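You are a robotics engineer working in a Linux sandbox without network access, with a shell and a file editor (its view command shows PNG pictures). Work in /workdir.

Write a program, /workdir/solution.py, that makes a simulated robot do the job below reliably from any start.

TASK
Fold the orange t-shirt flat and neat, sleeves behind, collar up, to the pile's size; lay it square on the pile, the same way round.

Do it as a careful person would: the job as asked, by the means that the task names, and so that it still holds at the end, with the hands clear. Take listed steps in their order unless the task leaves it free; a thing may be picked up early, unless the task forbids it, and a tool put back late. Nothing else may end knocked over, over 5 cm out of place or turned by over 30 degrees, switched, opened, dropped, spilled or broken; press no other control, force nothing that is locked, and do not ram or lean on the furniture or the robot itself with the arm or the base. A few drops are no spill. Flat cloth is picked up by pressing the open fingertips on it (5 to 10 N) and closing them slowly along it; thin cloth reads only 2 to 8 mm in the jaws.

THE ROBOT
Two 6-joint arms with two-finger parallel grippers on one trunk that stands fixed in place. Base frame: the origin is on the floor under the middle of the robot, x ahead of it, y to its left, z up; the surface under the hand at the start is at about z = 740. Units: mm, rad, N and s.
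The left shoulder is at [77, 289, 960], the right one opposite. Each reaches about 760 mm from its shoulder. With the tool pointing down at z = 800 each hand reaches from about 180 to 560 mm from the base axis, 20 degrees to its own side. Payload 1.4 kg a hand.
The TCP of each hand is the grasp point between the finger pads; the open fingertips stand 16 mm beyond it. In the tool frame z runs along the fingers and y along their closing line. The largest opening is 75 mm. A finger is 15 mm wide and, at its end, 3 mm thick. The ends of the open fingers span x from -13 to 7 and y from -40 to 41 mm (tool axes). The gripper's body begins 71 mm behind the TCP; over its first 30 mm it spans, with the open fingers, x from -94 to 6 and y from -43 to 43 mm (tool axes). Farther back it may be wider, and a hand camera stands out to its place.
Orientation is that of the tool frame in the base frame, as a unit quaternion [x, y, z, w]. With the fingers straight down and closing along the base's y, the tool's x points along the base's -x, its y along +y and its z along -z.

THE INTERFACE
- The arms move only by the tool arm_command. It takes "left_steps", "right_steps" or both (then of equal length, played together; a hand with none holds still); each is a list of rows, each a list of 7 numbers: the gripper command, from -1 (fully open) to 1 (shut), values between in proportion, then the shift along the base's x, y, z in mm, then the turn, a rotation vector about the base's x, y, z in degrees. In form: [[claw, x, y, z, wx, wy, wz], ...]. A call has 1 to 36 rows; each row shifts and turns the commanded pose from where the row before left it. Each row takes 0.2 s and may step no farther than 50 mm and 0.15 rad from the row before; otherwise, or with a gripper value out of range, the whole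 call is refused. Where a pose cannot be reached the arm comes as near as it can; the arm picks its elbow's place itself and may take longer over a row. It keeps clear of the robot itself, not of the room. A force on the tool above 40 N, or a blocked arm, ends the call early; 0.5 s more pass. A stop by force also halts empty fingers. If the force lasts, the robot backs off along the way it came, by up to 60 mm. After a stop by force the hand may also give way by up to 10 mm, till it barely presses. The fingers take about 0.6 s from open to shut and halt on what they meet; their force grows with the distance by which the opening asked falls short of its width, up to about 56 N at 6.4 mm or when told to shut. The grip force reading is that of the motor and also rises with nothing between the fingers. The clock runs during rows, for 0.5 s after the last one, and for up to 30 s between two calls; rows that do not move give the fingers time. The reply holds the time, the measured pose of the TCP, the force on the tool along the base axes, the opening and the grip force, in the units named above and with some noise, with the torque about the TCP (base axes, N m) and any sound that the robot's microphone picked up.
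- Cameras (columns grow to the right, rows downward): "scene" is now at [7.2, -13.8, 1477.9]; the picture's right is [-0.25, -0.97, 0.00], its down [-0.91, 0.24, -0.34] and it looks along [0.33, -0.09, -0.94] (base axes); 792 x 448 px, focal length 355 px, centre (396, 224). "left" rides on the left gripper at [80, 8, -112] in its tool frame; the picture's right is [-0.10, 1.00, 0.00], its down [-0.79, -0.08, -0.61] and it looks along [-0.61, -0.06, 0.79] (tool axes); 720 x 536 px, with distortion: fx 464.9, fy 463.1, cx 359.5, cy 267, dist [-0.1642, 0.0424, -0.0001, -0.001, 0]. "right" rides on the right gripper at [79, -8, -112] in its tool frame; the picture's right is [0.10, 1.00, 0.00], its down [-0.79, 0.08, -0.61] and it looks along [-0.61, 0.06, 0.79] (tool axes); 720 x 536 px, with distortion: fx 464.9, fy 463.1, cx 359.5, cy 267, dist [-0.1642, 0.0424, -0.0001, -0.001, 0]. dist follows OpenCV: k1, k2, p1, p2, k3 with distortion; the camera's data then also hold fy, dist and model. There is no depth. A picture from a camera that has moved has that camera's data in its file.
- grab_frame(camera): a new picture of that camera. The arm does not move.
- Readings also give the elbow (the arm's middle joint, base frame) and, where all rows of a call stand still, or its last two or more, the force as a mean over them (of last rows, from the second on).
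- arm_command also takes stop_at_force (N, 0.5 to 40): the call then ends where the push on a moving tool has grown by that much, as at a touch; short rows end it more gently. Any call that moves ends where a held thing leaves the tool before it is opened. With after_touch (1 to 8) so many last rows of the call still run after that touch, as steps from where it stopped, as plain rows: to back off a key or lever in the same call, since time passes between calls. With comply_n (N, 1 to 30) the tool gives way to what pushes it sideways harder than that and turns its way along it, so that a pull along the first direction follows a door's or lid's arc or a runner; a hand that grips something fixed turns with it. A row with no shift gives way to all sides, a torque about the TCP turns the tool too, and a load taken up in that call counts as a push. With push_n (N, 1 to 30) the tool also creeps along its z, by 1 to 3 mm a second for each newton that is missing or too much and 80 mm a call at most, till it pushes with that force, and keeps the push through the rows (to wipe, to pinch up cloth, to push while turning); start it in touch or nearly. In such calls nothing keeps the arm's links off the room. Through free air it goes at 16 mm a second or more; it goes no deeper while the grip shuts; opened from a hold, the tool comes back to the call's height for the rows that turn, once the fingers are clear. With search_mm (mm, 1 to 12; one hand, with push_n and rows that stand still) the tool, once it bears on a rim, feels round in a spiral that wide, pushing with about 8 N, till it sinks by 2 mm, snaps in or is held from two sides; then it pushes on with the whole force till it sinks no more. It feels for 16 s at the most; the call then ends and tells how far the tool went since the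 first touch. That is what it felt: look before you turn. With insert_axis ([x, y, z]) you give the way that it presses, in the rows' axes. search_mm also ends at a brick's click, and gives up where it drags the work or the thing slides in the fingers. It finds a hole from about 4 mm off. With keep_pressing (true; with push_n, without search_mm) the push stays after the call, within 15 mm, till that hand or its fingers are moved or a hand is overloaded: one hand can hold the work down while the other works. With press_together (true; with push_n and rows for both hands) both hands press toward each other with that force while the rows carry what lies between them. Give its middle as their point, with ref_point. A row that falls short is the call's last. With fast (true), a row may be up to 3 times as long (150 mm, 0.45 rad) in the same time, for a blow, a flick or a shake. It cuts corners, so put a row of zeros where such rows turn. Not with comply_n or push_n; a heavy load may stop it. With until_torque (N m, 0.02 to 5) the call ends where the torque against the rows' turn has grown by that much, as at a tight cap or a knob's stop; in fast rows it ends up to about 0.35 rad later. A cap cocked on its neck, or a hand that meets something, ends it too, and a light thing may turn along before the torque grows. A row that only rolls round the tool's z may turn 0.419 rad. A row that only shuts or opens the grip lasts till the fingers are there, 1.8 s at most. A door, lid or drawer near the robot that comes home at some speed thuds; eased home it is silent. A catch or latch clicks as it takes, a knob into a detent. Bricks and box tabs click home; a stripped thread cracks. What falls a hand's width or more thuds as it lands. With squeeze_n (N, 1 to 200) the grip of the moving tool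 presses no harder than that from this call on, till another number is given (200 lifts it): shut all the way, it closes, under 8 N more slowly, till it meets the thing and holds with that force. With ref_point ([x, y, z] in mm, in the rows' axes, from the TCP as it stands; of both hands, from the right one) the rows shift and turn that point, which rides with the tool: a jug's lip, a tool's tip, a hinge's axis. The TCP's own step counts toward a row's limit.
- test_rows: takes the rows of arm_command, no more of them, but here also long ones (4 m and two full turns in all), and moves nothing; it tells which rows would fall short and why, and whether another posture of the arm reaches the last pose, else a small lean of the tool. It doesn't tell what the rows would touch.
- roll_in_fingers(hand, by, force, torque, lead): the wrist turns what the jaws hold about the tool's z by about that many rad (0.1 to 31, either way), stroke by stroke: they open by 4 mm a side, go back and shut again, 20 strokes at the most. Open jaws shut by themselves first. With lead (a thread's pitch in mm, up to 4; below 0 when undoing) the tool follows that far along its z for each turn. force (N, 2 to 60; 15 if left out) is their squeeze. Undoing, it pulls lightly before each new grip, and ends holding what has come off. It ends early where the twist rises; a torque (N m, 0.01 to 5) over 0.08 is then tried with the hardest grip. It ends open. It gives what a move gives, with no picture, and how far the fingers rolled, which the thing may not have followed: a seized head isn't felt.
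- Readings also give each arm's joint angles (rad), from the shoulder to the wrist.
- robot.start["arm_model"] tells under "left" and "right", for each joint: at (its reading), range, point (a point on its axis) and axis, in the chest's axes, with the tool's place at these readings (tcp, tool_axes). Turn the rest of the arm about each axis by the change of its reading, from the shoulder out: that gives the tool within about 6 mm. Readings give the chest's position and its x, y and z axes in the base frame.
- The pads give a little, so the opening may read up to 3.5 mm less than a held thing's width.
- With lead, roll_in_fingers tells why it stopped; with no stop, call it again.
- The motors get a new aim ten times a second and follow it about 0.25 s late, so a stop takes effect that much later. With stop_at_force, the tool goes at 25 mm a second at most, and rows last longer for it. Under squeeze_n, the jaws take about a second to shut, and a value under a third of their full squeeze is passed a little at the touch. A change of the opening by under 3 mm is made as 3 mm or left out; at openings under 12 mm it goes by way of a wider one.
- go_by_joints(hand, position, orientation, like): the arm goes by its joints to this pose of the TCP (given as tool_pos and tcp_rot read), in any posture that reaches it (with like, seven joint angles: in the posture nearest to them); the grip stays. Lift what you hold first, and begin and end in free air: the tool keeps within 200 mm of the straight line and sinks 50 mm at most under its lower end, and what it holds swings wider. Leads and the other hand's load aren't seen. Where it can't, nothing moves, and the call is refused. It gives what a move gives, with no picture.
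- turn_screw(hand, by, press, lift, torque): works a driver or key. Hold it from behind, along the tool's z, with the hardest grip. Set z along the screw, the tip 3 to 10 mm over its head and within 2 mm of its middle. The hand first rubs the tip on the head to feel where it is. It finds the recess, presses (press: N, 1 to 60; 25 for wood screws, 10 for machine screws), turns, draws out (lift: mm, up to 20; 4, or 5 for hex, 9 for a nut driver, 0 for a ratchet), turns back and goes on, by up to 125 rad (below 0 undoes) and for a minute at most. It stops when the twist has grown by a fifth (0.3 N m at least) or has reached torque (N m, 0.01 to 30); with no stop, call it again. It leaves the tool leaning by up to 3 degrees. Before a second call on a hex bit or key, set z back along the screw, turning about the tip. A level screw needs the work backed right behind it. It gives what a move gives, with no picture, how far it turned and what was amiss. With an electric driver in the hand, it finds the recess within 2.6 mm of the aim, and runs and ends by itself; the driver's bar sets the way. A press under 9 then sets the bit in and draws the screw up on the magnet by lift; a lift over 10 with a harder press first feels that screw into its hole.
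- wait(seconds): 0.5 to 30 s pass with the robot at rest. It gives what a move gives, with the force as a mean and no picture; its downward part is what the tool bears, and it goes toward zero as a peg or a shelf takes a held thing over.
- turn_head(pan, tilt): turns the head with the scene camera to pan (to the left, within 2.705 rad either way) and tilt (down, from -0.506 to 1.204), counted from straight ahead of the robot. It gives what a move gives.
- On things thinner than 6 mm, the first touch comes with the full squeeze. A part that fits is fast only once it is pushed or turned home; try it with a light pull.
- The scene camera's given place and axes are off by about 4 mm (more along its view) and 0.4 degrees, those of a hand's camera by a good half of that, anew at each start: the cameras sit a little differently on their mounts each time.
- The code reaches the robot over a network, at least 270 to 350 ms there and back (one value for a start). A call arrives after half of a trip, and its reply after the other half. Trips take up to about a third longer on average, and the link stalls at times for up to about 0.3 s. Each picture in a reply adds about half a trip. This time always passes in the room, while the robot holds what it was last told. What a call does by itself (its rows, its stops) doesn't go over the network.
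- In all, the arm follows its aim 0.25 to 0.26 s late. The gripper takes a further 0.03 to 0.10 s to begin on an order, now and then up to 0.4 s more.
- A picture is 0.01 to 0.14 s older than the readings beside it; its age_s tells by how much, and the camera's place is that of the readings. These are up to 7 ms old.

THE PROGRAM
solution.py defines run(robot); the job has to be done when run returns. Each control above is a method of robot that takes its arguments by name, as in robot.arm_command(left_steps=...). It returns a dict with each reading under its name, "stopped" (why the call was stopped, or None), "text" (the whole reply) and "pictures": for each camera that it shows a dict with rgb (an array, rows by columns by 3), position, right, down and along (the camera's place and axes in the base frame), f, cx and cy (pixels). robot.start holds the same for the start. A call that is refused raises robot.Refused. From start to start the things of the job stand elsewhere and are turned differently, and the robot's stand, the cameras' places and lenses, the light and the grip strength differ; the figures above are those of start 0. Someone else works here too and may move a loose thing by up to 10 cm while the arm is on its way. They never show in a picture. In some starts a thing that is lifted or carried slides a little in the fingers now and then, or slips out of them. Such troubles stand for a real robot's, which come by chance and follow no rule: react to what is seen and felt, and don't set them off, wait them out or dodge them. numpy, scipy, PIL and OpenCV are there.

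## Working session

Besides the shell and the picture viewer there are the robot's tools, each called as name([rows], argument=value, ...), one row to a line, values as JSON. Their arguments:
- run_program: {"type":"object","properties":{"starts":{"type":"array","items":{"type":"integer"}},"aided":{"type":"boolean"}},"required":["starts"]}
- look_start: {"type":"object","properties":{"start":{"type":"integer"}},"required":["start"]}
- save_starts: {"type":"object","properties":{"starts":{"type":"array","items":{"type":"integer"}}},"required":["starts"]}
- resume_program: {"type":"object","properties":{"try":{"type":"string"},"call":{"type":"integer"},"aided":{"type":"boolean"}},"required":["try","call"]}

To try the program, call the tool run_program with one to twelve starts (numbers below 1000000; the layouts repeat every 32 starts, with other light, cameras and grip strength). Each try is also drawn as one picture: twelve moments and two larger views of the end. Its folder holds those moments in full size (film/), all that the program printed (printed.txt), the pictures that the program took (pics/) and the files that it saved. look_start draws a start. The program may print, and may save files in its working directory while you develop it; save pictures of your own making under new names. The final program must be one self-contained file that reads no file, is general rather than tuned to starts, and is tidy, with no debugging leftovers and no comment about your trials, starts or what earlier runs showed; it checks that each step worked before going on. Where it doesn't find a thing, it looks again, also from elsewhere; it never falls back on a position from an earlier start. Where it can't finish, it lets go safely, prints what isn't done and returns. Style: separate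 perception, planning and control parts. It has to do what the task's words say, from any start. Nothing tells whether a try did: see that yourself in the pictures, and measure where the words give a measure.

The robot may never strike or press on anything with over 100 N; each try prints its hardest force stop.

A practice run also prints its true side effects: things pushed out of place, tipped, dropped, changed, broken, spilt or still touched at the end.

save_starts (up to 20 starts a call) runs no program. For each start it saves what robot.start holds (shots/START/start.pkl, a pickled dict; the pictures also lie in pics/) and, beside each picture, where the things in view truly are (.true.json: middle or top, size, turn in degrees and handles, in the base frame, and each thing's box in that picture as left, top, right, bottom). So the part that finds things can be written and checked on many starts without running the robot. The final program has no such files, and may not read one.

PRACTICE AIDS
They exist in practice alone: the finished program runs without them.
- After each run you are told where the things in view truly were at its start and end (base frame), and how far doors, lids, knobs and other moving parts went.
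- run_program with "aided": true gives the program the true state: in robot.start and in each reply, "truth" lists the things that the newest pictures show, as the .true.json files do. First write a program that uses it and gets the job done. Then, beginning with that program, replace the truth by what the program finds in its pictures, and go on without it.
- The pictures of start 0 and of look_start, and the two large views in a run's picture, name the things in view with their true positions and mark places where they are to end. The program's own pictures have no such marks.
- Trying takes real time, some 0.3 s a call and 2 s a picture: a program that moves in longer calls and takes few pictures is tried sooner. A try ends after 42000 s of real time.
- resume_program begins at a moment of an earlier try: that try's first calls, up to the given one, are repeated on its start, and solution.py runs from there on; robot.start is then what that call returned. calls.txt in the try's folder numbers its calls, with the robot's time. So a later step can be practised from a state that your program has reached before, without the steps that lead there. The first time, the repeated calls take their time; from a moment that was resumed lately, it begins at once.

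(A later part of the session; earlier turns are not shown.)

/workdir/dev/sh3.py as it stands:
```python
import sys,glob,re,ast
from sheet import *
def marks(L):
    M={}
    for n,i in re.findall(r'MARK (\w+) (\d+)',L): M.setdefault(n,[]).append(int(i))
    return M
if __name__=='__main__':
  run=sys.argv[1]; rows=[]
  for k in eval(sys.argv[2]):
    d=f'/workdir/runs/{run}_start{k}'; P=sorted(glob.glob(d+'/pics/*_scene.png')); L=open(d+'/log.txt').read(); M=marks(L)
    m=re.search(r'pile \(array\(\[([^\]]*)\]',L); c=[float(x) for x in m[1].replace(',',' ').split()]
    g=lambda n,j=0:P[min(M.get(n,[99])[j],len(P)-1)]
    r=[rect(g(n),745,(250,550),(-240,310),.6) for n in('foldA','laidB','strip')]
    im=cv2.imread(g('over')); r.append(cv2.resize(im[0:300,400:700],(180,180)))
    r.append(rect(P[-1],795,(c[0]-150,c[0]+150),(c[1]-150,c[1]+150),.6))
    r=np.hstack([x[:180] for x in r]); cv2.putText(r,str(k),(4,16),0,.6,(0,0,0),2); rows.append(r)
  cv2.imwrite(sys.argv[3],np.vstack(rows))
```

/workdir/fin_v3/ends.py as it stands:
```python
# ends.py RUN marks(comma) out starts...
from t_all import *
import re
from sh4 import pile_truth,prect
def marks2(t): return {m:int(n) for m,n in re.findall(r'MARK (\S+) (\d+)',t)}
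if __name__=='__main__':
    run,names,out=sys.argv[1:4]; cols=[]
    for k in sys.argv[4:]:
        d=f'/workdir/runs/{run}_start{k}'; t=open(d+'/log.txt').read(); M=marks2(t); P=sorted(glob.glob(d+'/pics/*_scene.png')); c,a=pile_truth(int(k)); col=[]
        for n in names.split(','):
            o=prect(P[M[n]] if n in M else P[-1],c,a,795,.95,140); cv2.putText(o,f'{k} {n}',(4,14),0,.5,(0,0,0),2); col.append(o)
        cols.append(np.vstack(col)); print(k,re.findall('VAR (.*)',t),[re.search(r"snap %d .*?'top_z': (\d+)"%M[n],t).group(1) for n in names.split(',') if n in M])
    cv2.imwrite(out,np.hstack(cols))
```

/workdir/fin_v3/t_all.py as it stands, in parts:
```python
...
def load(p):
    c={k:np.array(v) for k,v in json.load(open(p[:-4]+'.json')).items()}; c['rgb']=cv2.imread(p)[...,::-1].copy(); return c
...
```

```bash
cd /workdir/fin; cat d_ctl.py; cat b4.py; cat tab.py; cat xdev2.py
```

```text
# ---------------------------------------------------------------- control

HEAD_POSES = ((-0.1, 1.1), (-0.45, 1.0), (0.25, 1.0))
PINCH_TILTS = (0.0, 4.0, -4.0, 8.0, -8.0, 0.0)


class Eyes:
    """Turns the head and takes the pictures."""

    def __init__(self, robot):
        self.robot = robot
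        self.head = None
        self.face(HEAD_POSES[0])

    def face(self, pose):
        if pose != self.head:
            self.robot.turn_head(pan=pose[0], tilt=pose[1])
            self.head = pose

    def picture(self, camera):
        return self.robot.grab_frame(camera=camera)["pictures"][camera]

    def search(self, finder, height):
        """What the finder makes of the scene, if need be with the head turned elsewhere, and the last view."""
        for pose in HEAD_POSES:
            self.face(pose)
            view = View(self.picture("scene"), height)
            found = finder(view)
            if found is not None:
                break
        return found, view

    def find(self, name, finder, height):
        found, view = self.search(finder, height)
        if found is None:
            raise Setback(name + " is not seen")
        return found, view

    def has_moved(self, earlier, colour):
        return View(self.picture("scene"), earlier.height).shift_since(earlier, colour) > 2500


class Hands:
    """Moves the fingertips of one or both hands through key poses."""

    def __init__(self, robot):
        self.robot = robot
        self.reading = robot.start
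        chest = np.array(self.reading["chest position"])
        self.arms = {hand: Arm(self.reading["arm_model"][hand], chest) for hand in HANDS}
        self.aim = {hand: Key(*self.pose(hand), min(self.width(hand), FULL_OPENING)) for hand in HANDS}
        self.unsure = set()     # hands whose aim was taken from a reading under load

    def pose(self, hand):
        tool = Rotation.from_quat(self.reading[hand + "_tcp_rot"]).as_matrix()
        return np.array(self.reading[hand + "_tool_pos"], float) + tool @ TIP, tool

    def width(self, hand):
        return float(self.reading[hand + "_width"])

    def holds(self, hand):
        return self.aim[hand].opening == 0 and self.width(hand) >= 1.3

    def adopt(self, hand):
        self.aim[hand] = Key(*self.pose(hand), self.aim[hand].opening)

    def reachable(self, hand, key):
        tool = self.arms[hand].leaned(key.tip, key.tool)
        return key if tool is None else key._replace(tool=tool)

    def between(self, starts, goals):
        """Evenly spaced poses from starts to goals."""
        turns = {hand: rotvec(goal.tool @ starts[hand].tool.T) for hand, goal in goals.items()}
        count = max(max(math.ceil(np.linalg.norm(goal.tip - starts[hand].tip) / goal.step - 1e-6),
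                        math.ceil(np.linalg.norm(turns[hand]) / 0.135), 1) for hand, goal in goals.items())
        return [{hand: self.reachable(hand, Key(
            (1 - part) * starts[hand].tip + part * goal.tip,
            cv2.Rodrigues(part * turns[hand])[0] @ starts[hand].tool,
            (1 - part) * starts[hand].opening + part * goal.opening)) for hand, goal in goals.items()}
            for part in np.arange(1, count + 1) / count]

    @staticmethod
    def rows(starts, goals):
        """One row for each hand, or as many equal ones as the limits of a row ask for."""
        steps = {hand: (goal.tip - goal.tool @ TIP - starts[hand].tip + starts[hand].tool @ TIP,
                        rotvec(goal.tool @ starts[hand].tool.T)) for hand, goal in goals.items()}
        count = max(max(math.ceil(np.linalg.norm(shift) / 49.5), math.ceil(np.linalg.norm(spin) / 0.148), 1)
                    for shift, spin in steps.values())
        return [{hand: [float(np.clip(1 - 2 * goals[hand].opening / FULL_OPENING, -1, 1)),
                        *map(float, shift / count), *map(float, np.degrees(spin / count))]
                 for hand, (shift, spin) in steps.items()}] * count

    def move(self, keys):
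        """Plays the keys (a list for each hand). False if a stop or a row that fell short cut the move off."""
        poses, last = [], self.aim
        for step in zip(*keys.values()):
            goals = {hand: self.reachable(hand, Key(
                key.tip, last[hand].tool if key.tool is None else key.tool,
                last[hand].opening if key.opening is None else key.opening, key.step))
                for hand, key in zip(keys, step)}
            poses += self.between(last, goals)
            last = goals
        while poses:
            rows, aim = [], dict(self.aim)
            while poses and len(rows) + len(more := self.rows(aim, poses[0])) <= 36:
                rows += more
                aim.update(poses.pop(0))
            self.reading = self.robot.arm_command(**{hand + "_steps": [row[hand] for row in rows] for hand in keys})
            self.aim = aim
            if self.reading["stopped"] or "out of reach" in self.reading["text"]:
                for hand in keys:
                    self.adopt(hand)
                self.unsure.update(keys)
                return False
        return True

    def go(self, keys, holding=False):
        """Like move, but after a cut it carries on to the keys that are left. False if held cloth is lost."""
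        while True:
            whole = self.move(keys)
            if holding and not all(map(self.holds, keys)):
                return False
            hand, own = next(iter(keys.items()))
            nearest = int(np.argmin([np.linalg.norm(key.tip - self.aim[hand].tip) for key in own]))
            if whole or nearest == len(own) - 1:
                return True
            keys = {hand: own[nearest + 1:] for hand, own in keys.items()}

    def carry(self, hand, keys):
        if not self.go({hand: keys}, holding=True):
            raise Setback("the shirt slipped out of the fingers")

    def hover(self, spots, way=85.0, height=20.0):
        """Brings the fingertips from above to just over the spots (a Key for each hand)."""
        return self.move({hand: [spot._replace(tip=spot.tip + way * UP, step=50.0),
                                 spot._replace(tip=spot.tip + height * UP, step=35.0)]
                          for hand, spot in spots.items()})

    def rise(self, hands, heights):
        self.go({hand: [Key(at_height(self.aim[hand].tip, height)) for height in heights] for hand in hands})

    def stroke(self, hand, spot, shift, force, tilt):
        """Keys that press the open fingertips on the spot and shut them slowly, the hand moving by shift meanwhile.

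        The aim is tipped against the way the soft arm gives. It bobs a little, since a row that stands still
        would wait for the fingers.
        """
        arm = self.arms[hand]
        sink, outward = arm.sink(spot.tip, force), Frame(arm.base, arm.heading(spot.tip))
        tool = turn(outward.v, 0.095 * sink - 0.08 * shift @ outward.u) @ spot.tool @ turn([1, 0, 0], tilt)
        low = spot.tip + (self.aim[hand].tip - self.pose(hand)[0]) * [0.6, 0.6, 0.0] - sink * UP
        openings = [spot.opening, *np.arange(spot.opening - 7, 9, -7), 0.0, 0.0, 0.0]
        return [Key(low, tool, spot.opening, 11.0)] + [
            Key(low + shift * (1 - opening / spot.opening) - 1.2 * (-1) ** i * UP, tool, opening)
            for i, opening in enumerate(openings)]

    def pinch(self, spots, shift, force, wanted, least):
        """Pinches up the cloth till the jaws read the wanted thickness of all its plies, or in the end the least.

        A hand that misses a ply strokes the cloth smooth again and tries another tilt.
        """
        for tilt, enough in zip(PINCH_TILTS, np.linspace(wanted, least, len(PINCH_TILTS))):
            if not self.hover(spots, way=45.0):
                continue
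            strokes = {hand: self.stroke(hand, spot, shift, force, tilt) for hand, spot in spots.items()}
            self.move({hand: keys[:1] for hand, keys in strokes.items()})
            self.move({hand: keys[1:] for hand, keys in strokes.items()})
            spots = {hand: spot for hand, spot in spots.items() if not enough <= self.width(hand) < 16}
            if not spots:
                return
            self.move({hand: strokes[hand][:0:-1] + [spot._replace(tip=spot.tip + 20 * UP, step=15.0)]
                       for hand, spot in spots.items()})
        raise Setback("the cloth could not be pinched up")

    def spread(self, hand, spot, force):
        """Presses the fingertips on the spot and opens them slowly, which draws the cloth between them flat."""
        if self.hover({hand: spot}, way=55.0, height=32.0):
            low = self.stroke(hand, spot, np.zeros(3), force, 0.0)[0]
            openings = [*np.arange(spot.opening + 7, FULL_OPENING - 3, 7), *[FULL_OPENING] * 3]
            if self.move({hand: [low]}):
                self.move({hand: [Key(low.tip - 1.2 * (-1) ** i * UP, None, opening)
                                  for i, opening in enumerate(openings)]})
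        over = spot.tip[2] - TABLE_Z
        self.go({hand: [Key(at_height(self.aim[hand].tip, over + 24), step=15.0),
                        Key(at_height(self.aim[hand].tip, over + 60))]})

    def release(self, hands, sweep, opening=30.0):
        """Opens the fingers and lifts them off; each hand sweeps its tuck of cloth flat on the way."""
        keys = {}
        for hand in hands:
            tip = self.aim[hand].tip.copy()
            tip[2] = max(tip[2], self.pose(hand)[0][2] - 6)
            keys[hand] = [Key(tip + part * sweep + height * UP, None, opening)
                          for part, height in ((0.1, 1.5), (0.4, 3), (0.7, 5), (0.9, 12), (1, 25), (1, 50), (1, 98))]
        self.go(keys)

    def park(self, hands=HANDS):
        """Takes the hands out of the camera's view of the table."""
        ways = {"left": at_height((380, 340), 150), "right": at_height((320, -330), 190)}
        places = {"left": Key(at_height((280, 490), 160), pointing_down(-45), None, 50.0),
                  "right": Key(at_height((215, -490), 210), pointing_down(20), None, 50.0)}
        self.go({hand: [Key(ways[hand], pointing_down(np.clip(yaw_of(self.aim[hand].tool), -70, 70)), None, 50.0),
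                        places[hand]] for hand in hands})
        for hand in self.unsure.intersection(hands):
            self.adopt(hand)
        self.unsure.difference_update(hands)

    def withdraw(self):
        """Lowers and lets go of whatever the hands hold, and takes them away."""
        for hand in filter(self.holds, HANDS):
            self.rise([hand], [min(self.aim[hand].tip[2] - TABLE_Z, PILE_HEIGHT + 20)])
            self.release([hand], np.zeros(3))
        low = [hand for hand in HANDS if self.aim[hand].tip[2] < TABLE_Z + 90]
        if low:
            self.rise(low, [110])
        self.park()


import stages as S1, st2 as S2, importlib.util, pickle, os
from st2 import *
from r7 import tipof
X=[];names=[]
for run in sys.argv[1:]:
    ds=sorted(glob.glob(f'/workdir/runs/{run}_start*')); src=open(ds[0]+'/solution.py').read().split('\nimport sys\n')[0].split('\nimport time,sys\n')[0]; M={}; exec(src,M)
    for d in ds:
        k=d.split('start')[1]; P=sorted(glob.glob(d+'/pics/*_scene.png'))
        if len(P)<14: continue
        o=S2.stages(run,k) if run>='026' and os.path.exists(d+'/log.txt') else S1.stages(run,k); h=o['H']; s=o['shirt']; st=o['S']; L=s.length
        if find_wrinkle(View(load(P[o['turned']]),2),s): continue
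        l1,_=M['plan_first_side'](s,o['pile']); l2,_=M['plan_second_side'](s,o['pile'],h.fold); own=h.frame.local(st.outline); ho=h.frame.local(h.outline)
        def W(part):
            e=own[abs(own[:,0]-part*L)<14]; m=(e[:,1].max()+e[:,1].min())/2; return np.median(e[e[:,1]>m+30,1])-np.median(e[e[:,1]<m-30,1])
        A=lambda part:np.median(ho[(abs(ho[:,0]-part*L)<14)&(ho[:,1]>20),1])
        free=-np.median(ho[(abs(ho[:,0]-.42*L)<25)&(ho[:,1]<-100),1])
        X.append([W(.86),np.ptp(st.middle),W(.12),A(.86),A(.48),A(.12),l2['left'],l2['right'],l1['left'],l1['right'],s.width,free,st.middle.mean()-st.centre,int(run)]); names.append((run,k))
pickle.dump((np.array(X),names),open('/tmp/b4.pkl','wb'))
from st2 import *
for d in sorted(sum((glob.glob(f'/workdir/runs/{r}_start*') for r in sys.argv[1:]),[])):
    run,k=d[14:17],d.split('start')[1]; o=stages(run,k); st=o['S']; s=o['shirt']; h=o['H']; L=s.length
    w=[float(x) for x in re.findall(r"pinch<pick_up.* w(\d\.\d)\b",o['t'])]
    own=h.frame.local(h.outline); free=-np.median(own[(abs(own[:,0]-.42*L)<25)&(own[:,1]<-100),1]); A=np.polyval(h.fold,.48*L); W=np.ptp(st.middle); u,v=half_line(st)
    ea=(A+free)-s.width   # first flap's length is width-(A+free)
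    fa=s.width-(A+free); fb=A+free-W
    print(run,k,'W %.0f'%W,'flapA %.0f flapB %.0f'%(fa,fb),'A edge %.0f B edge %.0f'%(W/2-fa,fb-W/2),'print %.0f'%(st.middle.mean()-st.centre),'pinch %.0f'%(v-st.middle.mean()),w)


import sys
np.set_printoptions(precision=0, suppress=True, linewidth=200)
LOG=open('log.txt','w')
def log(*a): print(*a,file=LOG,flush=True)
def stack():
    f=sys._getframe(2); names=[]
    while f: names.append(f.f_code.co_name); f=f.f_back
    return [n for n in names if n not in('go','move','carry','picture','search','find','persist')]
class Spy:
    def __init__(s,r): s.r=r; s.n=0; s.h=0
    def __getattr__(s,k): return getattr(s.r,k)
    def arm_command(s,**k):
        L=s.r.arm_command(**k); w=stack(); o=f"t={L['time']:.1f} {'<'.join(w[:2])}({len(next(iter(k.values())))}) {L['stopped'] or ''}"
        for h in HANDS:
            if h+'_steps' in k:
                R=Rotation.from_quat(L[h+'_tcp_rot']).as_matrix(); o+=f" | {h[0]} {np.array(L[h+'_tool_pos'])+R@TIP} F{np.array(L[h+'_ft_force'])} w{L[h+'_width']}"
        log(o,*[l for l in L['text'].split('\n') if 'reach' in l])
        return L
    def grab_frame(s,camera):
        o=s.r.grab_frame(camera=camera); w='<'.join(stack()[:3])
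        if camera=='scene':
            s.n+=1; log('snap',s.n,w,[{k:t[k] for k in t if k in('corners','own_corners','neck','top_z','centre','lies_open')} for t in o.get('truth') or [] if 'orange' in t['name']])
        elif camera=='right': s.h+=1; log('hand',s.h,w)
        return o
_run=run
def run(robot): _run(Spy(robot))
```

```bash
cd /workdir/fin; cat > b5.py <<'E'
import pickle,numpy as np
X,names=pickle.load(open('/tmp/b4.pkl','rb'))
cols='Wsh Wmid Whem Ash Amid Ahem lBl lBr lAl lAr W0 free print run'.split()
print(np.isnan(X).sum(0))
D={c:X[:,i] for i,c in enumerate(cols)}
np.set_printoptions(precision=2,suppress=True,linewidth=200)
for r in np.unique(D['run']):
    m=D['run']==r; print(int(r),m.sum(),np.nanmean(X[m],0)[:-1]); print('      ',np.nanstd(X[m],0)[:-1])
def fit(y,xs):
    A=np.c_[tuple(D[x]-np.nanmean(D[x]) for x in xs)+(np.ones(len(X)),)]; m=np.isfinite(A).all(1)&np.isfinite(D[y])
    c,*_=np.linalg.lstsq(A[m],D[y][m],rcond=None); r=D[y][m]-A[m]@c; cov=np.linalg.inv(A[m].T@A[m])*r.var()
    print(y,'n',m.sum(),' '.join(f'{x}:{a:.2f}±{e:.2f}' for x,a,e in zip(xs+['c'],c,np.sqrt(np.diag(cov)))),'res %.2f'%r.std(),'raw %.2f'%D[y][m].std())
fit('Wmid',['Amid','lBl','lBr'])
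fit('Wmid',['Amid','lBl','lBr','W0'])
fit('Wmid',['Amid','lBl','lBr','free'])
fit('Wmid',['Ash','Ahem','lBl','lBr'])
fit('Wsh',['Ash','lBl'])
fit('Wsh',['Amid','lBl','lBr'])
fit('Whem',['Ahem','lBr'])
fit('Wmid',['Wsh','Whem'])
fit('Amid',['lAl','lAr'])
E
python b5.py
```

```text
[0 0 0 2 0 0 0 0 0 0 0 0 0 0]
22 5 [175.37 154.56 144.    83.24  72.49  63.43  88.94  69.69  91.49  64.   332.75 166.49  -3.73]
       [7.5  1.98 5.67 6.2  2.71 2.9  4.85 3.6  0.63 0.97 1.59 1.   3.74]
23 9 [173.96 155.59 144.39  85.56  75.61  64.35  83.97  68.22  90.22  64.24 330.69 165.8    0.61]
       [5.63 3.97 4.12 3.47 4.31 5.52 5.06 6.29 1.16 1.24 3.17 1.85 5.89]
24 8 [173.11 159.64 156.02  85.43  78.43  73.13  87.16  69.94  90.78  69.21 331.8  166.3    1.86]
       [4.74 3.74 5.3  2.31 2.87 4.9  3.68 6.41 1.35 1.81 1.69 0.87 4.53]
25 10 [188.24 161.79 146.33  85.39  76.43  67.58  96.35  66.15  92.89  64.08 331.66 165.95  -3.43]
       [7.56 5.3  9.15 3.23 3.94 7.37 3.73 5.48 1.4  1.6  1.84 1.3  4.06]
26 12 [183.34 154.69 134.69  92.84  76.99  60.23  90.23  60.92  95.89  58.01 329.42 165.92   1.68]
       [6.18 5.13 8.02 3.85 3.65 6.4  4.56 6.53 1.48 2.07 3.94 1.83 4.48]
27 12 [187.5  156.56 133.31  87.38  74.77  61.01  94.61  60.4   93.82  58.17 329.61 165.42  -1.44]
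       [ 7.79  6.02 10.16  4.96  6.22  5.34  5.71  3.46  1.21  1.78  3.32  1.41  7.23]
Wmid n 56 Amid:0.87±0.18 lBl:0.53±0.13 lBr:0.43±0.11 c:157.20±0.61 res 4.56 raw 5.51
Wmid n 56 Amid:0.78±0.21 lBl:0.47±0.14 lBr:0.33±0.15 W0:0.24±0.26 c:157.20±0.60 res 4.52 raw 5.51
Wmid n 56 Amid:0.86±0.20 lBl:0.52±0.13 lBr:0.42±0.13 free:0.08±0.47 c:157.20±0.61 res 4.56 raw 5.51
Wmid n 54 Ash:0.22±0.18 Ahem:0.36±0.11 lBl:0.36±0.14 lBr:0.31±0.12 c:157.14±0.65 res 4.77 raw 5.35
Wsh n 54 Ash:0.47±0.16 lBl:1.29±0.13 c:181.54±0.73 res 5.36 raw 9.32
Wsh n 56 Amid:-0.07±0.22 lBl:1.05±0.15 lBr:-0.19±0.14 c:181.42±0.75 res 5.60 raw 9.16
Whem n 56 Ahem:1.09±0.13 lBr:0.88±0.14 c:141.91±0.89 res 6.69 raw 10.99
Wmid n 56 Wsh:0.40±0.04 Whem:0.43±0.04 c:157.20±0.37 res 2.76 raw 5.51
Amid n 56 lAl:0.15±0.39 lAr:0.26±0.22 c:76.00±0.60 res 4.53 raw 4.61
```

```bash
cd /workdir/runs; ls -d 027*; ls 027_start103; cat 027_start103/printed.txt; tail -3 027_start103/log.txt | cut -c1-900; cat /workdir/dev/sh4.py; cat /workdir/fin/fill.py
```

```text
027_start100
027_start101
027_start102
027_start103
027_start104
027_start105
027_start106
027_start107
027_start108
027_start109
027_start110
027_start131
calls.txt
film
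film.png
log.txt
pics
printed.txt
solution.py
The shirt is folded and lies on the pile: against the pile its length differs by 0 mm, its width by -5 mm, its edges by up to 17 mm and its direction by 2 degrees
t=136.2 park<smooth(7)  | r [ 214. -494.  947.] F[-2.  2. -4.] w74.9
snap 16 see_package<smooth<do [{'centre': [509.0, -352.0, 796.0], 'corners': [[612.0, -449.0, 793.0], [621.0, -277.0, 791.0], [418.0, -270.0, 790.0], [402.0, -422.0, 797.0]], 'top_z': 817.0, 'own_corners': [[598.0, -363.0, 805.0], [594.0, -359.0, 799.0], [562.0, -306.0, 796.0], [559.0, -409.0, 792.0]], 'lies_open': 0.25, 'neck': [616.0, -371.0, 788.0]}]
snap 17 see_package<measure<do [{'centre': [509.0, -352.0, 796.0], 'corners': [[612.0, -449.0, 793.0], [621.0, -277.0, 791.0], [418.0, -270.0, 790.0], [402.0, -422.0, 797.0]], 'top_z': 817.0, 'own_corners': [[598.0, -363.0, 805.0], [594.0, -359.0, 799.0], [562.0, -306.0, 796.0], [559.0, -409.0, 792.0]], 'lies_open': 0.25, 'neck': [616.0, -371.0, 788.0]}]
# end views in the pile's true frame, with the pile's true rectangle
import sys,glob,re,json,math,numpy as np,cv2
from sh3 import marks
def pile_truth(k):
    T=json.load(open(glob.glob(f'/workdir/shots/{k%32}/pics/*scene*.true.json')[0]))['things']; b=[t for t in T if 'blue' in t['name']][0]
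    return np.array(b['centre'][:2]),b['yaw']+90
def prect(png,c,ang,z,s=1.,r=150):
    C=json.load(open(png[:-4]+'.json')); im=cv2.imread(png); a=math.radians(ang)
    U,V=np.meshgrid(np.arange(r,-r,-1/s),np.arange(r-20,-r+20,-1/s),indexing='ij')
    X=c[0]+U*math.cos(a)-V*math.sin(a); Y=c[1]+U*math.sin(a)+V*math.cos(a)
    d=np.stack([X,Y,np.full_like(X,z)],-1)-C['position']; w=d@np.array(C['along'])
    o=cv2.remap(im,(C['cx']+C['f']*(d@np.array(C['right']))/w).astype('f4'),(C['cy']+C['f']*(d@np.array(C['down']))/w).astype('f4'),cv2.INTER_CUBIC)
    cv2.rectangle(o,(int((r-20-94.5)*s),int((r-114.5)*s)),(int((r-20+94.5)*s),int((r+114.5)*s)),(255,255,0),1)
    return o
if __name__=='__main__':
    ims=[]
    for run,k,i,z in eval(sys.argv[1]):
        P=sorted(glob.glob(f'/workdir/runs/{run}_start{k}/pics/*_scene.png')); c,a=pile_truth(k)
        o=prect(P[i],c,a,z,1.2); cv2.putText(o,f'{run}:{k}',(4,16),0,.6,(0,0,0),2); ims.append(o)
    while len(ims)%4: ims.append(ims[0]*0)
    cv2.imwrite(sys.argv[2],np.vstack([np.hstack(ims[i:i+4]) for i in range(0,len(ims),4)]))
from ends import *
def fill(o):
    o=o.astype('f4'); (_,(a,b),_)=cv2.minAreaRect(o); return cv2.contourArea(o),cv2.contourArea(o)/a/b,cv2.contourArea(cv2.convexHull(o))/a/b,min(a,b),max(a,b)
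if __name__=='__main__':
  run,n=sys.argv[1:3]
  for k in sys.argv[3:]:
    d=f'/workdir/runs/{run}_start{k}'; P=sorted(glob.glob(d+'/pics/*_scene.png'))
    M=marks2(open(d+'/log.txt').read()) if n!='-' else {'-':-1}
    v=View(load(P[1]),34); a=fill(v.outline(v.blue)); v=View(load(P[2]),2); s=fill(v.outline(v.orange))[0]
    v=View(load(P[M[n]]),62); b=fill(v.outline(v.orange))
    print(k,'pile fill %.2f hull %.2f %.0fx%.0f'%a[1:],'| package fill %.2f hull %.2f %.0fx%.0f'%b[1:],'open %.3f'%(b[0]/s))
```

```bash
cd /workdir/dev; python sh4.py "[('027',k,-1,795) for k in list(range(100,111))+[131]]" /tmp/s2.png
```

```text
(no output)
```

View /tmp/s2.png

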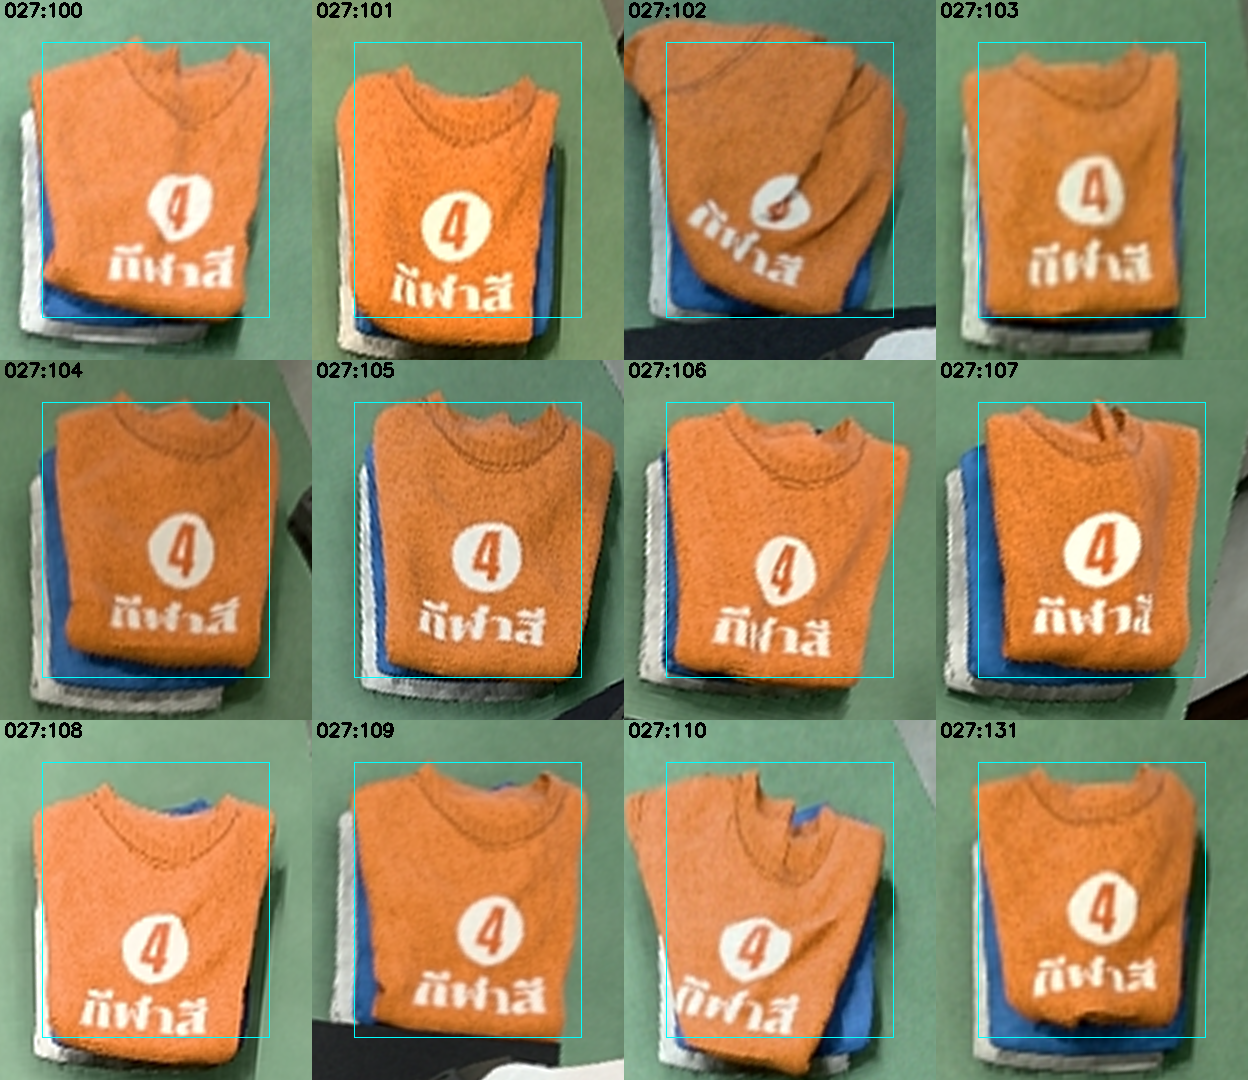

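```bash
cd /workdir/fin; python tab.py 026 027; cat st2.py; cat sumr.sh; ls /workdir /workdir/dev | head -120
```

```text
026 67 W 153 flapA 91 flapB 80 A edge -15 B edge 4 print 0 pinch 0 [7.8]
026 72 W 161 flapA 81 flapB 84 A edge -1 B edge 4 print 6 pinch 3 [7.0, 7.3]
026 77 W 156 flapA 82 flapB 88 A edge -3 B edge 10 print 10 pinch 3 [7.4]
026 78 W 164 flapA 90 flapB 80 A edge -7 B edge -3 print 5 pinch 2 [7.5]
026 81 W 154 flapA 97 flapB 82 A edge -20 B edge 5 print -6 pinch -3 [8.2]
026 82 W 151 flapA 91 flapB 94 A edge -15 B edge 19 print 1 pinch 1 [7.7]
026 86 W 147 flapA 86 flapB 93 A edge -12 B edge 20 print -1 pinch -0 [6.6, 9.0]
026 87 W 146 flapA 85 flapB 97 A edge -12 B edge 24 print 4 pinch 2 [8.3]
026 89 W 156 flapA 80 flapB 89 A edge -3 B edge 11 print 6 pinch 3 [8.0]
026 94 W 160 flapA 83 flapB 90 A edge -3 B edge 10 print 2 pinch 1 [7.3]
026 98 W 154 flapA 95 flapB 85 A edge -18 B edge 8 print -7 pinch -3 [8.8]
026 99 W 153 flapA 84 flapB 88 A edge -8 B edge 12 print 1 pinch 0 [7.6]
027 100 W 162 flapA 80 flapB 86 A edge 1 B edge 5 print 14 pinch 3 [8.1]
027 101 W 150 flapA 86 flapB 95 A edge -11 B edge 21 print 7 pinch 3 [7.4]
027 102 W 171 flapA 95 flapB 69 A edge -10 B edge -17 print -10 pinch -3 [5.2, 5.5, 6.7]
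027 103 W 152 flapA 90 flapB 89 A edge -14 B edge 13 print 2 pinch 1 [7.0, 8.6]
027 104 W 158 flapA 87 flapB 87 A edge -8 B edge 8 print 1 pinch 0 [8.1]
027 105 W 158 flapA 93 flapB 82 A edge -14 B edge 3 print -8 pinch -3 [7.8]
027 106 W 155 flapA 96 flapB 79 A edge -18 B edge 1 print -5 pinch -2 [8.4]
027 107 W 152 flapA 96 flapB 74 A edge -20 B edge -2 print -12 pinch -3 [8.2]
027 108 W 156 flapA 93 flapB 81 A edge -15 B edge 3 print -1 pinch -0 [7.4]
027 109 W 152 flapA 84 flapB 94 A edge -9 B edge 18 print 1 pinch 0 [7.8]
027 110 W 163 flapA 89 flapB 77 A edge -7 B edge -4 print 3 pinch 2 [6.0, 7.7]
027 131 W 150 flapA 94 flapB 82 A edge -19 B edge 7 print -8 pinch -3 [8.9]
# stage finder from the log
from t_all import *
import re,ast
from sh4 import pile_truth,prect
def stages(run,k):
    d=f'/workdir/runs/{run}_start{k}'; P=sorted(glob.glob(d+'/pics/*_scene.png')); t=open(d+'/log.txt').read()
    N=lambda pat:[int(n) for n in re.findall(r'snap (\d+) '+pat,t)]
    o={'P':P,'t':t,'turned':N('see_shirt')[-1],'half':N('see_half_folded')[-1],'strip':N('see_strip')[-1],'draws':N('lay_on_pile'),'over':N('has_moved<bring'),'pk':N('see_package')}
    L=lambda n:load(P[n]); o['pile']=find_pile(View(L(1),34)); o['shirt']=s=find_shirt(View(L(o['turned']),2),None)
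    o['H']=find_half_folded(View(L(o['half']),4),s); o['S']=find_strip(View(L(o['strip']),8),s)
    o['true']=lambda n:ast.literal_eval(re.search(r"snap %d \S+ (.*)"%n,t).group(1))
    o['R']=sorted(glob.glob(d+'/pics/*_right.png')); o['hp']=[int(n) for n in re.findall(r'hand (\d+) arm_command',t)]; o['hs']=[int(n) for n in re.findall(r'hand (\d+) sight<pick',t)][-1]
    return o
if __name__=='__main__':
    run=sys.argv[1]; rows=[]
    for k in sys.argv[2:]:
        o=stages(run,k); P=o['P']; c,a=pile_truth(int(k)); st=o['S']; H=230
        ims=[View(load(P[o['half']]),4).patch(o['H'].frame,np.linspace(470,-20,H),np.linspace(125,-125,117)).astype('u1')[...,::-1],
             View(load(P[o['strip']]),8).patch(st.frame,np.linspace(470,-20,H),np.linspace(115,-115,108)).astype('u1')[...,::-1]]
        for n in [o['hs']]: ims.append(cv2.resize(cv2.imread(o['R'][n])[:470,110:640],(259,H),interpolation=cv2.INTER_AREA))
        for i in o['draws'][:3]+[o['pk'][0],o['pk'][-1]]:
            im=prect(P[i],c,a,795,.77,150); cv2.putText(im,f'{k}:{i}',(12,12),0,.45,(0,0,0),1); ims.append(im[:H,15:215][:, :190] if im.shape[0]>=H else np.pad(im,((0,H-im.shape[0]),(0,0),(0,0)))[:,15:205])
        rows.append(np.hstack(ims)); print(k,'A',np.polyval(o['H'].fold,[400,26]),'mid',st.middle,'chest',st.chest,'print %.0f'%st.centre,'half_line',np.round(half_line(st)))
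    W=max(r.shape[1] for r in rows)
    cv2.imwrite('/tmp/a.png',np.vstack([np.pad(r,((0,0),(0,W-r.shape[1]),(0,0))) for r in rows]))
r=$1; for d in ../runs/${r}_start*; do k=${d##*start}; echo $k slides $(grep -c "see_shirt<place" $d/log.txt) side $(grep -c "pinch<fold_side(9)" $d/log.txt) half $(grep "^t=.* pinch<pick_up" $d/log.txt | grep -o "w[0-9]\.[0-9]*$" | tr '\n' ' ') hang $(grep "^t=[0-9.]* \(pick_up\|bring_over_pile\|lay_on_pile\)<" $d/log.txt | grep -o " w[0-9.]*" | tr -d '\n') draws $(grep -c "^snap [0-9]* lay_on_pile<do" $d/log.txt); done
/workdir:
__pycache__
dev
fin
fin_v1
fin_v2
fin_v3
pics
runs
shots
solution.py
solution_025.py
solution_onehand.py
start0

/workdir/dev:
an1.py
an2.py
an3.py
an4.py
an5.py
an6.py
an7.py
an8.py
core.py
devhead.py
devlib.py
devlib2.py
dry.py
e1.py
e10.py
e11.py
e12.py
e13.py
e14.py
e15.py
e16.py
e2.py
e3.py
e4.py
e5.py
e6.py
e7.py
e8.py
e9.py
fake.py
fake2.py
kin.py
lib0.py
lib1.py
log.txt
p0_head.py
p1_see.py
p1_see_e13.py
p2_arm.py
p2_arm_e12.py
p2_arm_e13.py
p2_arm_e15.py
p3_job.py
p3_job_e12.py
p3_job_e13.py
p3_job_e15.py
rep.sh
sh2.py
sh3.py
sh4.py
sh5.py
sh6.py
sheet.py
sol_e7.py
t_held.py
t_pile.py
t_see.py
t_wr.py
tail.py
tilt.py
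vis.py
```

```bash
cd /workdir; ls runs | tr '\n' ' '; echo; for i in 1 2 3 4 5 6 7 8 9 10 11 12 13 14 15 16; do echo "== e$i: $(wc -l < dev/e$i.py) lines; $(grep -m3 '#' dev/e$i.py | cut -c1-150 | tr '\n' '|')"; done; ls runs/027_start102/film runs/027_start102/pics; cat runs/027_start102/calls.txt | cut -c1-100 | sed -n '40,100p'
```

```text
002_start1 004_start0 005_start13 005_start20 005_start25 005_start29 006_start11 006_start13 006_start20 006_start22 006_start24 006_start25 006_start26 006_start29 006_start4 006_start6 007_start13 008_start11 008_start13 008_start20 008_start22 008_start24 008_start25 008_start26 008_start29 008_start3 008_start4 008_start6 008_start8 009_start1 009_start11 009_start13 009_start19 009_start22 009_start24 009_start25 009_start29 009_start3 009_start4 009_start6 009_start8 010_start1 010_start11 010_start13 010_start19 010_start22 010_start24 010_start25 010_start29 010_start3 010_start4 010_start6 010_start8 011_start13 012_start6 013_start1 013_start11 013_start13 013_start19 013_start22 013_start24 013_start25 013_start29 013_start3 013_start4 013_start6 013_start8 014_start1 014_start11 014_start13 014_start19 014_start22 014_start24 014_start25 014_start29 014_start3 014_start4 014_start6 014_start8 015_start1 015_start11 015_start13 015_start19 015_start22 015_start24 015_start25 015_start29 015_start3 015_start4 015_start6 015_start8 016_start1 016_start11 016_start13 016_start19 016_start22 016_start24 016_start25 016_start29 016_start3 016_start4 016_start6 016_start8 017_start1 017_start11 017_start13 017_start19 017_start22 017_start24 017_start25 017_start29 017_start3 017_start4 017_start6 017_start8 018_start22 018_start25 018_start32 018_start34 018_start37 018_start39 018_start41 018_start42 018_start44 018_start46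 018_start48 018_start49 019_start15 019_start18 019_start20 019_start21 019_start23 019_start26 019_start27 019_start28 019_start30 019_start31 019_start41 019_start46 020_start13 020_start18 020_start21 020_start23 020_start26 020_start28 020_start30 020_start31 020_start32 020_start37 020_start41 020_start48 021_start18 021_start21 021_start23 021_start27 021_start28 021_start30 021_start31 021_start32 021_start37 021_start41 021_start46 021_start48 022_start64 022_start65 022_start66 022_start67 022_start68 022_start69 022_start70 022_start71 022_start72 022_start73 022_start74 022_start75 023_start28 023_start30 023_start41 023_start64 023_start65 023_start66 023_start67 023_start68 023_start70 023_start71 023_start74 023_start75 024_start76 024_start77 024_start78 024_start79 024_start80 024_start81 024_start82 024_start83 024_start84 024_start85 024_start86 024_start87 025_start88 025_start89 025_start90 025_start91 025_start92 025_start93 025_start94 025_start95 025_start96 025_start97 025_start98 025_start99 026_start67 026_start72 026_start77 026_start78 026_start81 026_start82 026_start86 026_start87 026_start89 026_start94 026_start98 026_start99 027_start100 027_start101 027_start102 027_start103 027_start104 027_start105 027_start106 027_start107 027_start108 027_start109 027_start110 027_start131 
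== e1: 20 lines; 
== e2: 26 lines; 
== e3: 25 lines; 
== e4: 21 lines; 
== e5: 18 lines; 
== e6: 28 lines; 
== e7: 124 lines; 
== e8: 104 lines; 
== e9: 44 lines; 
== e10: 53 lines; 
== e11: 56 lines; 
== e12: 71 lines; 
== e13: 16 lines; 
== e14: 6 lines; 
== e15: 4 lines; 
== e16: 3 lines; 
runs/027_start102/film:
00_0s.png
01_14s.png
02_24s.png
03_41s.png
04_59s.png
05_68s.png
06_85s.png
07_106s.png
08_122s.png
09_142s.png
10_163s.png
11_188s.png

runs/027_start102/pics:
000_left.json
000_left.png
000_right.json
000_right.png
000_scene.json
000_scene.png
003_scene.json
003_scene.png
004_scene.json
004_scene.png
006_scene.json
006_scene.png
013_scene.json
013_scene.png
015_scene.json
015_scene.png
016_left.json
016_left.png
017_right.json
017_right.png
026_scene.json
026_scene.png
027_scene.json
027_scene.png
029_scene.json
029_scene.png
030_left.json
030_left.png
031_right.json
031_right.png
040_scene.json
040_scene.png
041_scene.json
041_scene.png
042_scene.json
042_scene.png
044_scene.json
044_scene.png
045_right.json
045_right.png
064_scene.json
064_scene.png
066_scene.json
066_scene.png
070_scene.json
070_scene.png
074_scene.json
074_scene.png
084_scene.json
084_scene.png
098_scene.json
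098_scene.png
109_scene.json
109_scene.png
120_scene.json
120_scene.png
40 69.7 s arm_command
41 71.5 s arm_command
42 74.7 s arm_command
43 78.8 s arm_command
44 80.0 s arm_command
45 81.8 s arm_command
46 85.0 s arm_command
47 89.0 s arm_command
48 90.2 s arm_command
49 92.0 s arm_command
50 95.2 s arm_command
51 98.2 s arm_command
52 101.5 s arm_command
53 101.8 s grab_frame
54 106.1 s arm_command
55 106.4 s grab_frame
56 109.8 s arm_command
57 113.8 s arm_command
58 114.1 s grab_frame
59 117.6 s arm_command
60 121.7 s arm_command
61 122.0 s grab_frame
62 123.3 s arm_command
63 124.8 s arm_command
64 125.8 s arm_command
65 126.8 s arm_command
66 128.0 s arm_command
67 129.0 s arm_command
68 130.2 s arm_command
69 134.2 s arm_command
70 134.5 s grab_frame
71 136.7 s arm_command
72 138.3 s arm_command
73 140.5 s arm_command
74 142.1 s arm_command
75 143.5 s arm_command
76 145.1 s arm_command
77 147.3 s arm_command
78 148.9 s arm_command
79 150.3 s arm_command
80 151.4 s arm_command
81 153.6 s arm_command
82 153.9 s grab_frame
83 156.0 s arm_command
84 157.6 s arm_command
85 160.1 s arm_command
86 161.7 s arm_command
87 163.4 s arm_command
88 165.0 s arm_command
89 167.4 s arm_command
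90 169.0 s arm_command
91 171.0 s arm_command
92 171.3 s grab_frame
93 173.3 s arm_command
94 174.9 s arm_command
95 177.3 s arm_command
96 178.7 s arm_command
97 180.4 s arm_command
98 182.1 s arm_command
99 184.5 s arm_command
100 185.9 s arm_command
```

```bash
cd /workdir/fin; cat > piles.py <<'E'
import json,glob,numpy as np
for k in range(32):
    T=json.load(open(glob.glob(f'/workdir/shots/{k}/pics/*scene*.true.json')[0]))['things']; b=[t for t in T if 'blue' in t['name']][0]; o=[t for t in T if 'orange' in t['name']][0]
    print(k,np.round(b['centre'][:2]),round(b['yaw']+90),'dist left %.0f right %.0f'%(np.hypot(b['centre'][0]-77,b['centre'][1]-289),np.hypot(b['centre'][0]-77,b['centre'][1]+289)),np.round(o['centre'][:2]))
print(json.dumps(T)[:2500])
E
python piles.py
```

```text
0 [ 303. -463.] 0 dist left 785 right 285 [464. -24.]
1 [ 368. -380.] -1 dist left 730 right 305 [482.  81.]
2 [ 395. -276.] 15 dist left 648 right 318 [510. 138.]
3 [ 407. -243.] -9 dist left 626 right 333 [537.  82.]
4 [ 435. -399.] -3 dist left 776 right 375 [424.  20.]
5 [ 482. -393.] -17 dist left 793 right 418 [489.  18.]
6 [ 299. -353.] -4 dist left 679 right 231 [462.  21.]
7 [ 515. -362.] -8 dist left 785 right 444 [489. 106.]
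8 [ 443. -500.] -23 dist left 870 right 422 [496. -72.]
9 [ 343. -400.] -30 dist left 739 right 288 [452.  33.]
10 [ 342. -426.] 8 dist left 763 right 298 [451.   2.]
11 [ 503. -341.] 13 dist left 761 right 429 [578. 107.]
12 [ 363. -308.] -12 dist left 662 right 287 [482. 161.]
13 [ 293. -383.] 5 dist left 706 right 236 [438. -16.]
14 [ 390. -400.] -25 dist left 757 right 332 [473.  27.]
15 [ 437. -388.] -6 dist left 767 right 373 [501. 125.]
16 [ 321. -301.] 12 dist left 638 right 244 [462. 126.]
17 [ 331. -351.] -26 dist left 689 right 261 [461.  68.]
18 [ 405. -476.] -23 dist left 832 right 378 [434. -56.]
19 [ 302. -484.] 9 dist left 805 right 298 [404.   3.]
20 [ 411. -372.] 24 dist left 741 right 344 [441.  71.]
21 [ 414. -378.] -13 dist left 747 right 349 [463.  86.]
22 [ 321. -323.] 6 dist left 659 right 246 [449.  69.]
23 [ 519. -370.] -13 dist left 794 right 449 [565. 100.]
24 [ 413. -346.] -4 dist left 718 right 341 [471.  95.]
25 [ 324. -404.] -17 dist left 736 right 272 [434.  24.]
26 [ 390. -316.] 14 dist left 681 right 314 [463.  97.]
27 [ 394. -336.] -4 dist left 701 right 320 [513.  77.]
28 [ 447. -328.] 9 dist left 719 right 372 [495. 124.]
29 [ 373. -344.] -8 dist left 699 right 301 [436.  47.]
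30 [ 341. -361.] -4 dist left 702 right 274 [493.  33.]
31 [ 403. -401.] 15 dist left 763 right 345 [480.   5.]
[{"name": "orange t-shirt", "centre": [480.0, 5.0, 742.0], "corners": [[575.0, -255.0, 743.0], [614.0, 248.0, 743.0], [262.0, 189.0, 742.0], [236.0, -143.0, 742.0]], "top_z": 748.0, "own_corners": [[262.0, 189.0, 742.0], [236.0, -143.0, 742.0], [575.0, -255.0, 743.0], [614.0, 248.0, 743.0]], "lies_open": 1.0, "neck": [682.0, -10.0, 742.0], "box": [276, 117, 434, 265]}, {"name": "folded blue t-shirt", "centre": [403.0, -401.0, 771.0], "size": [189.0, 229.0, 21.0], "yaw": -75.0, "tilt": 0, "foot_top_z": [761.0, 782.0], "box": [458, 132, 544, 209]}, {"name": "folded white t-shirt", "centre": [401.0, -392.0, 750.0], "size": [189.0, 229.0, 21.0], "yaw": -78.0, "tilt": 0, "foot_top_z": [738.0, 762.0], "box": [456, 159, 545, 215]}]
```

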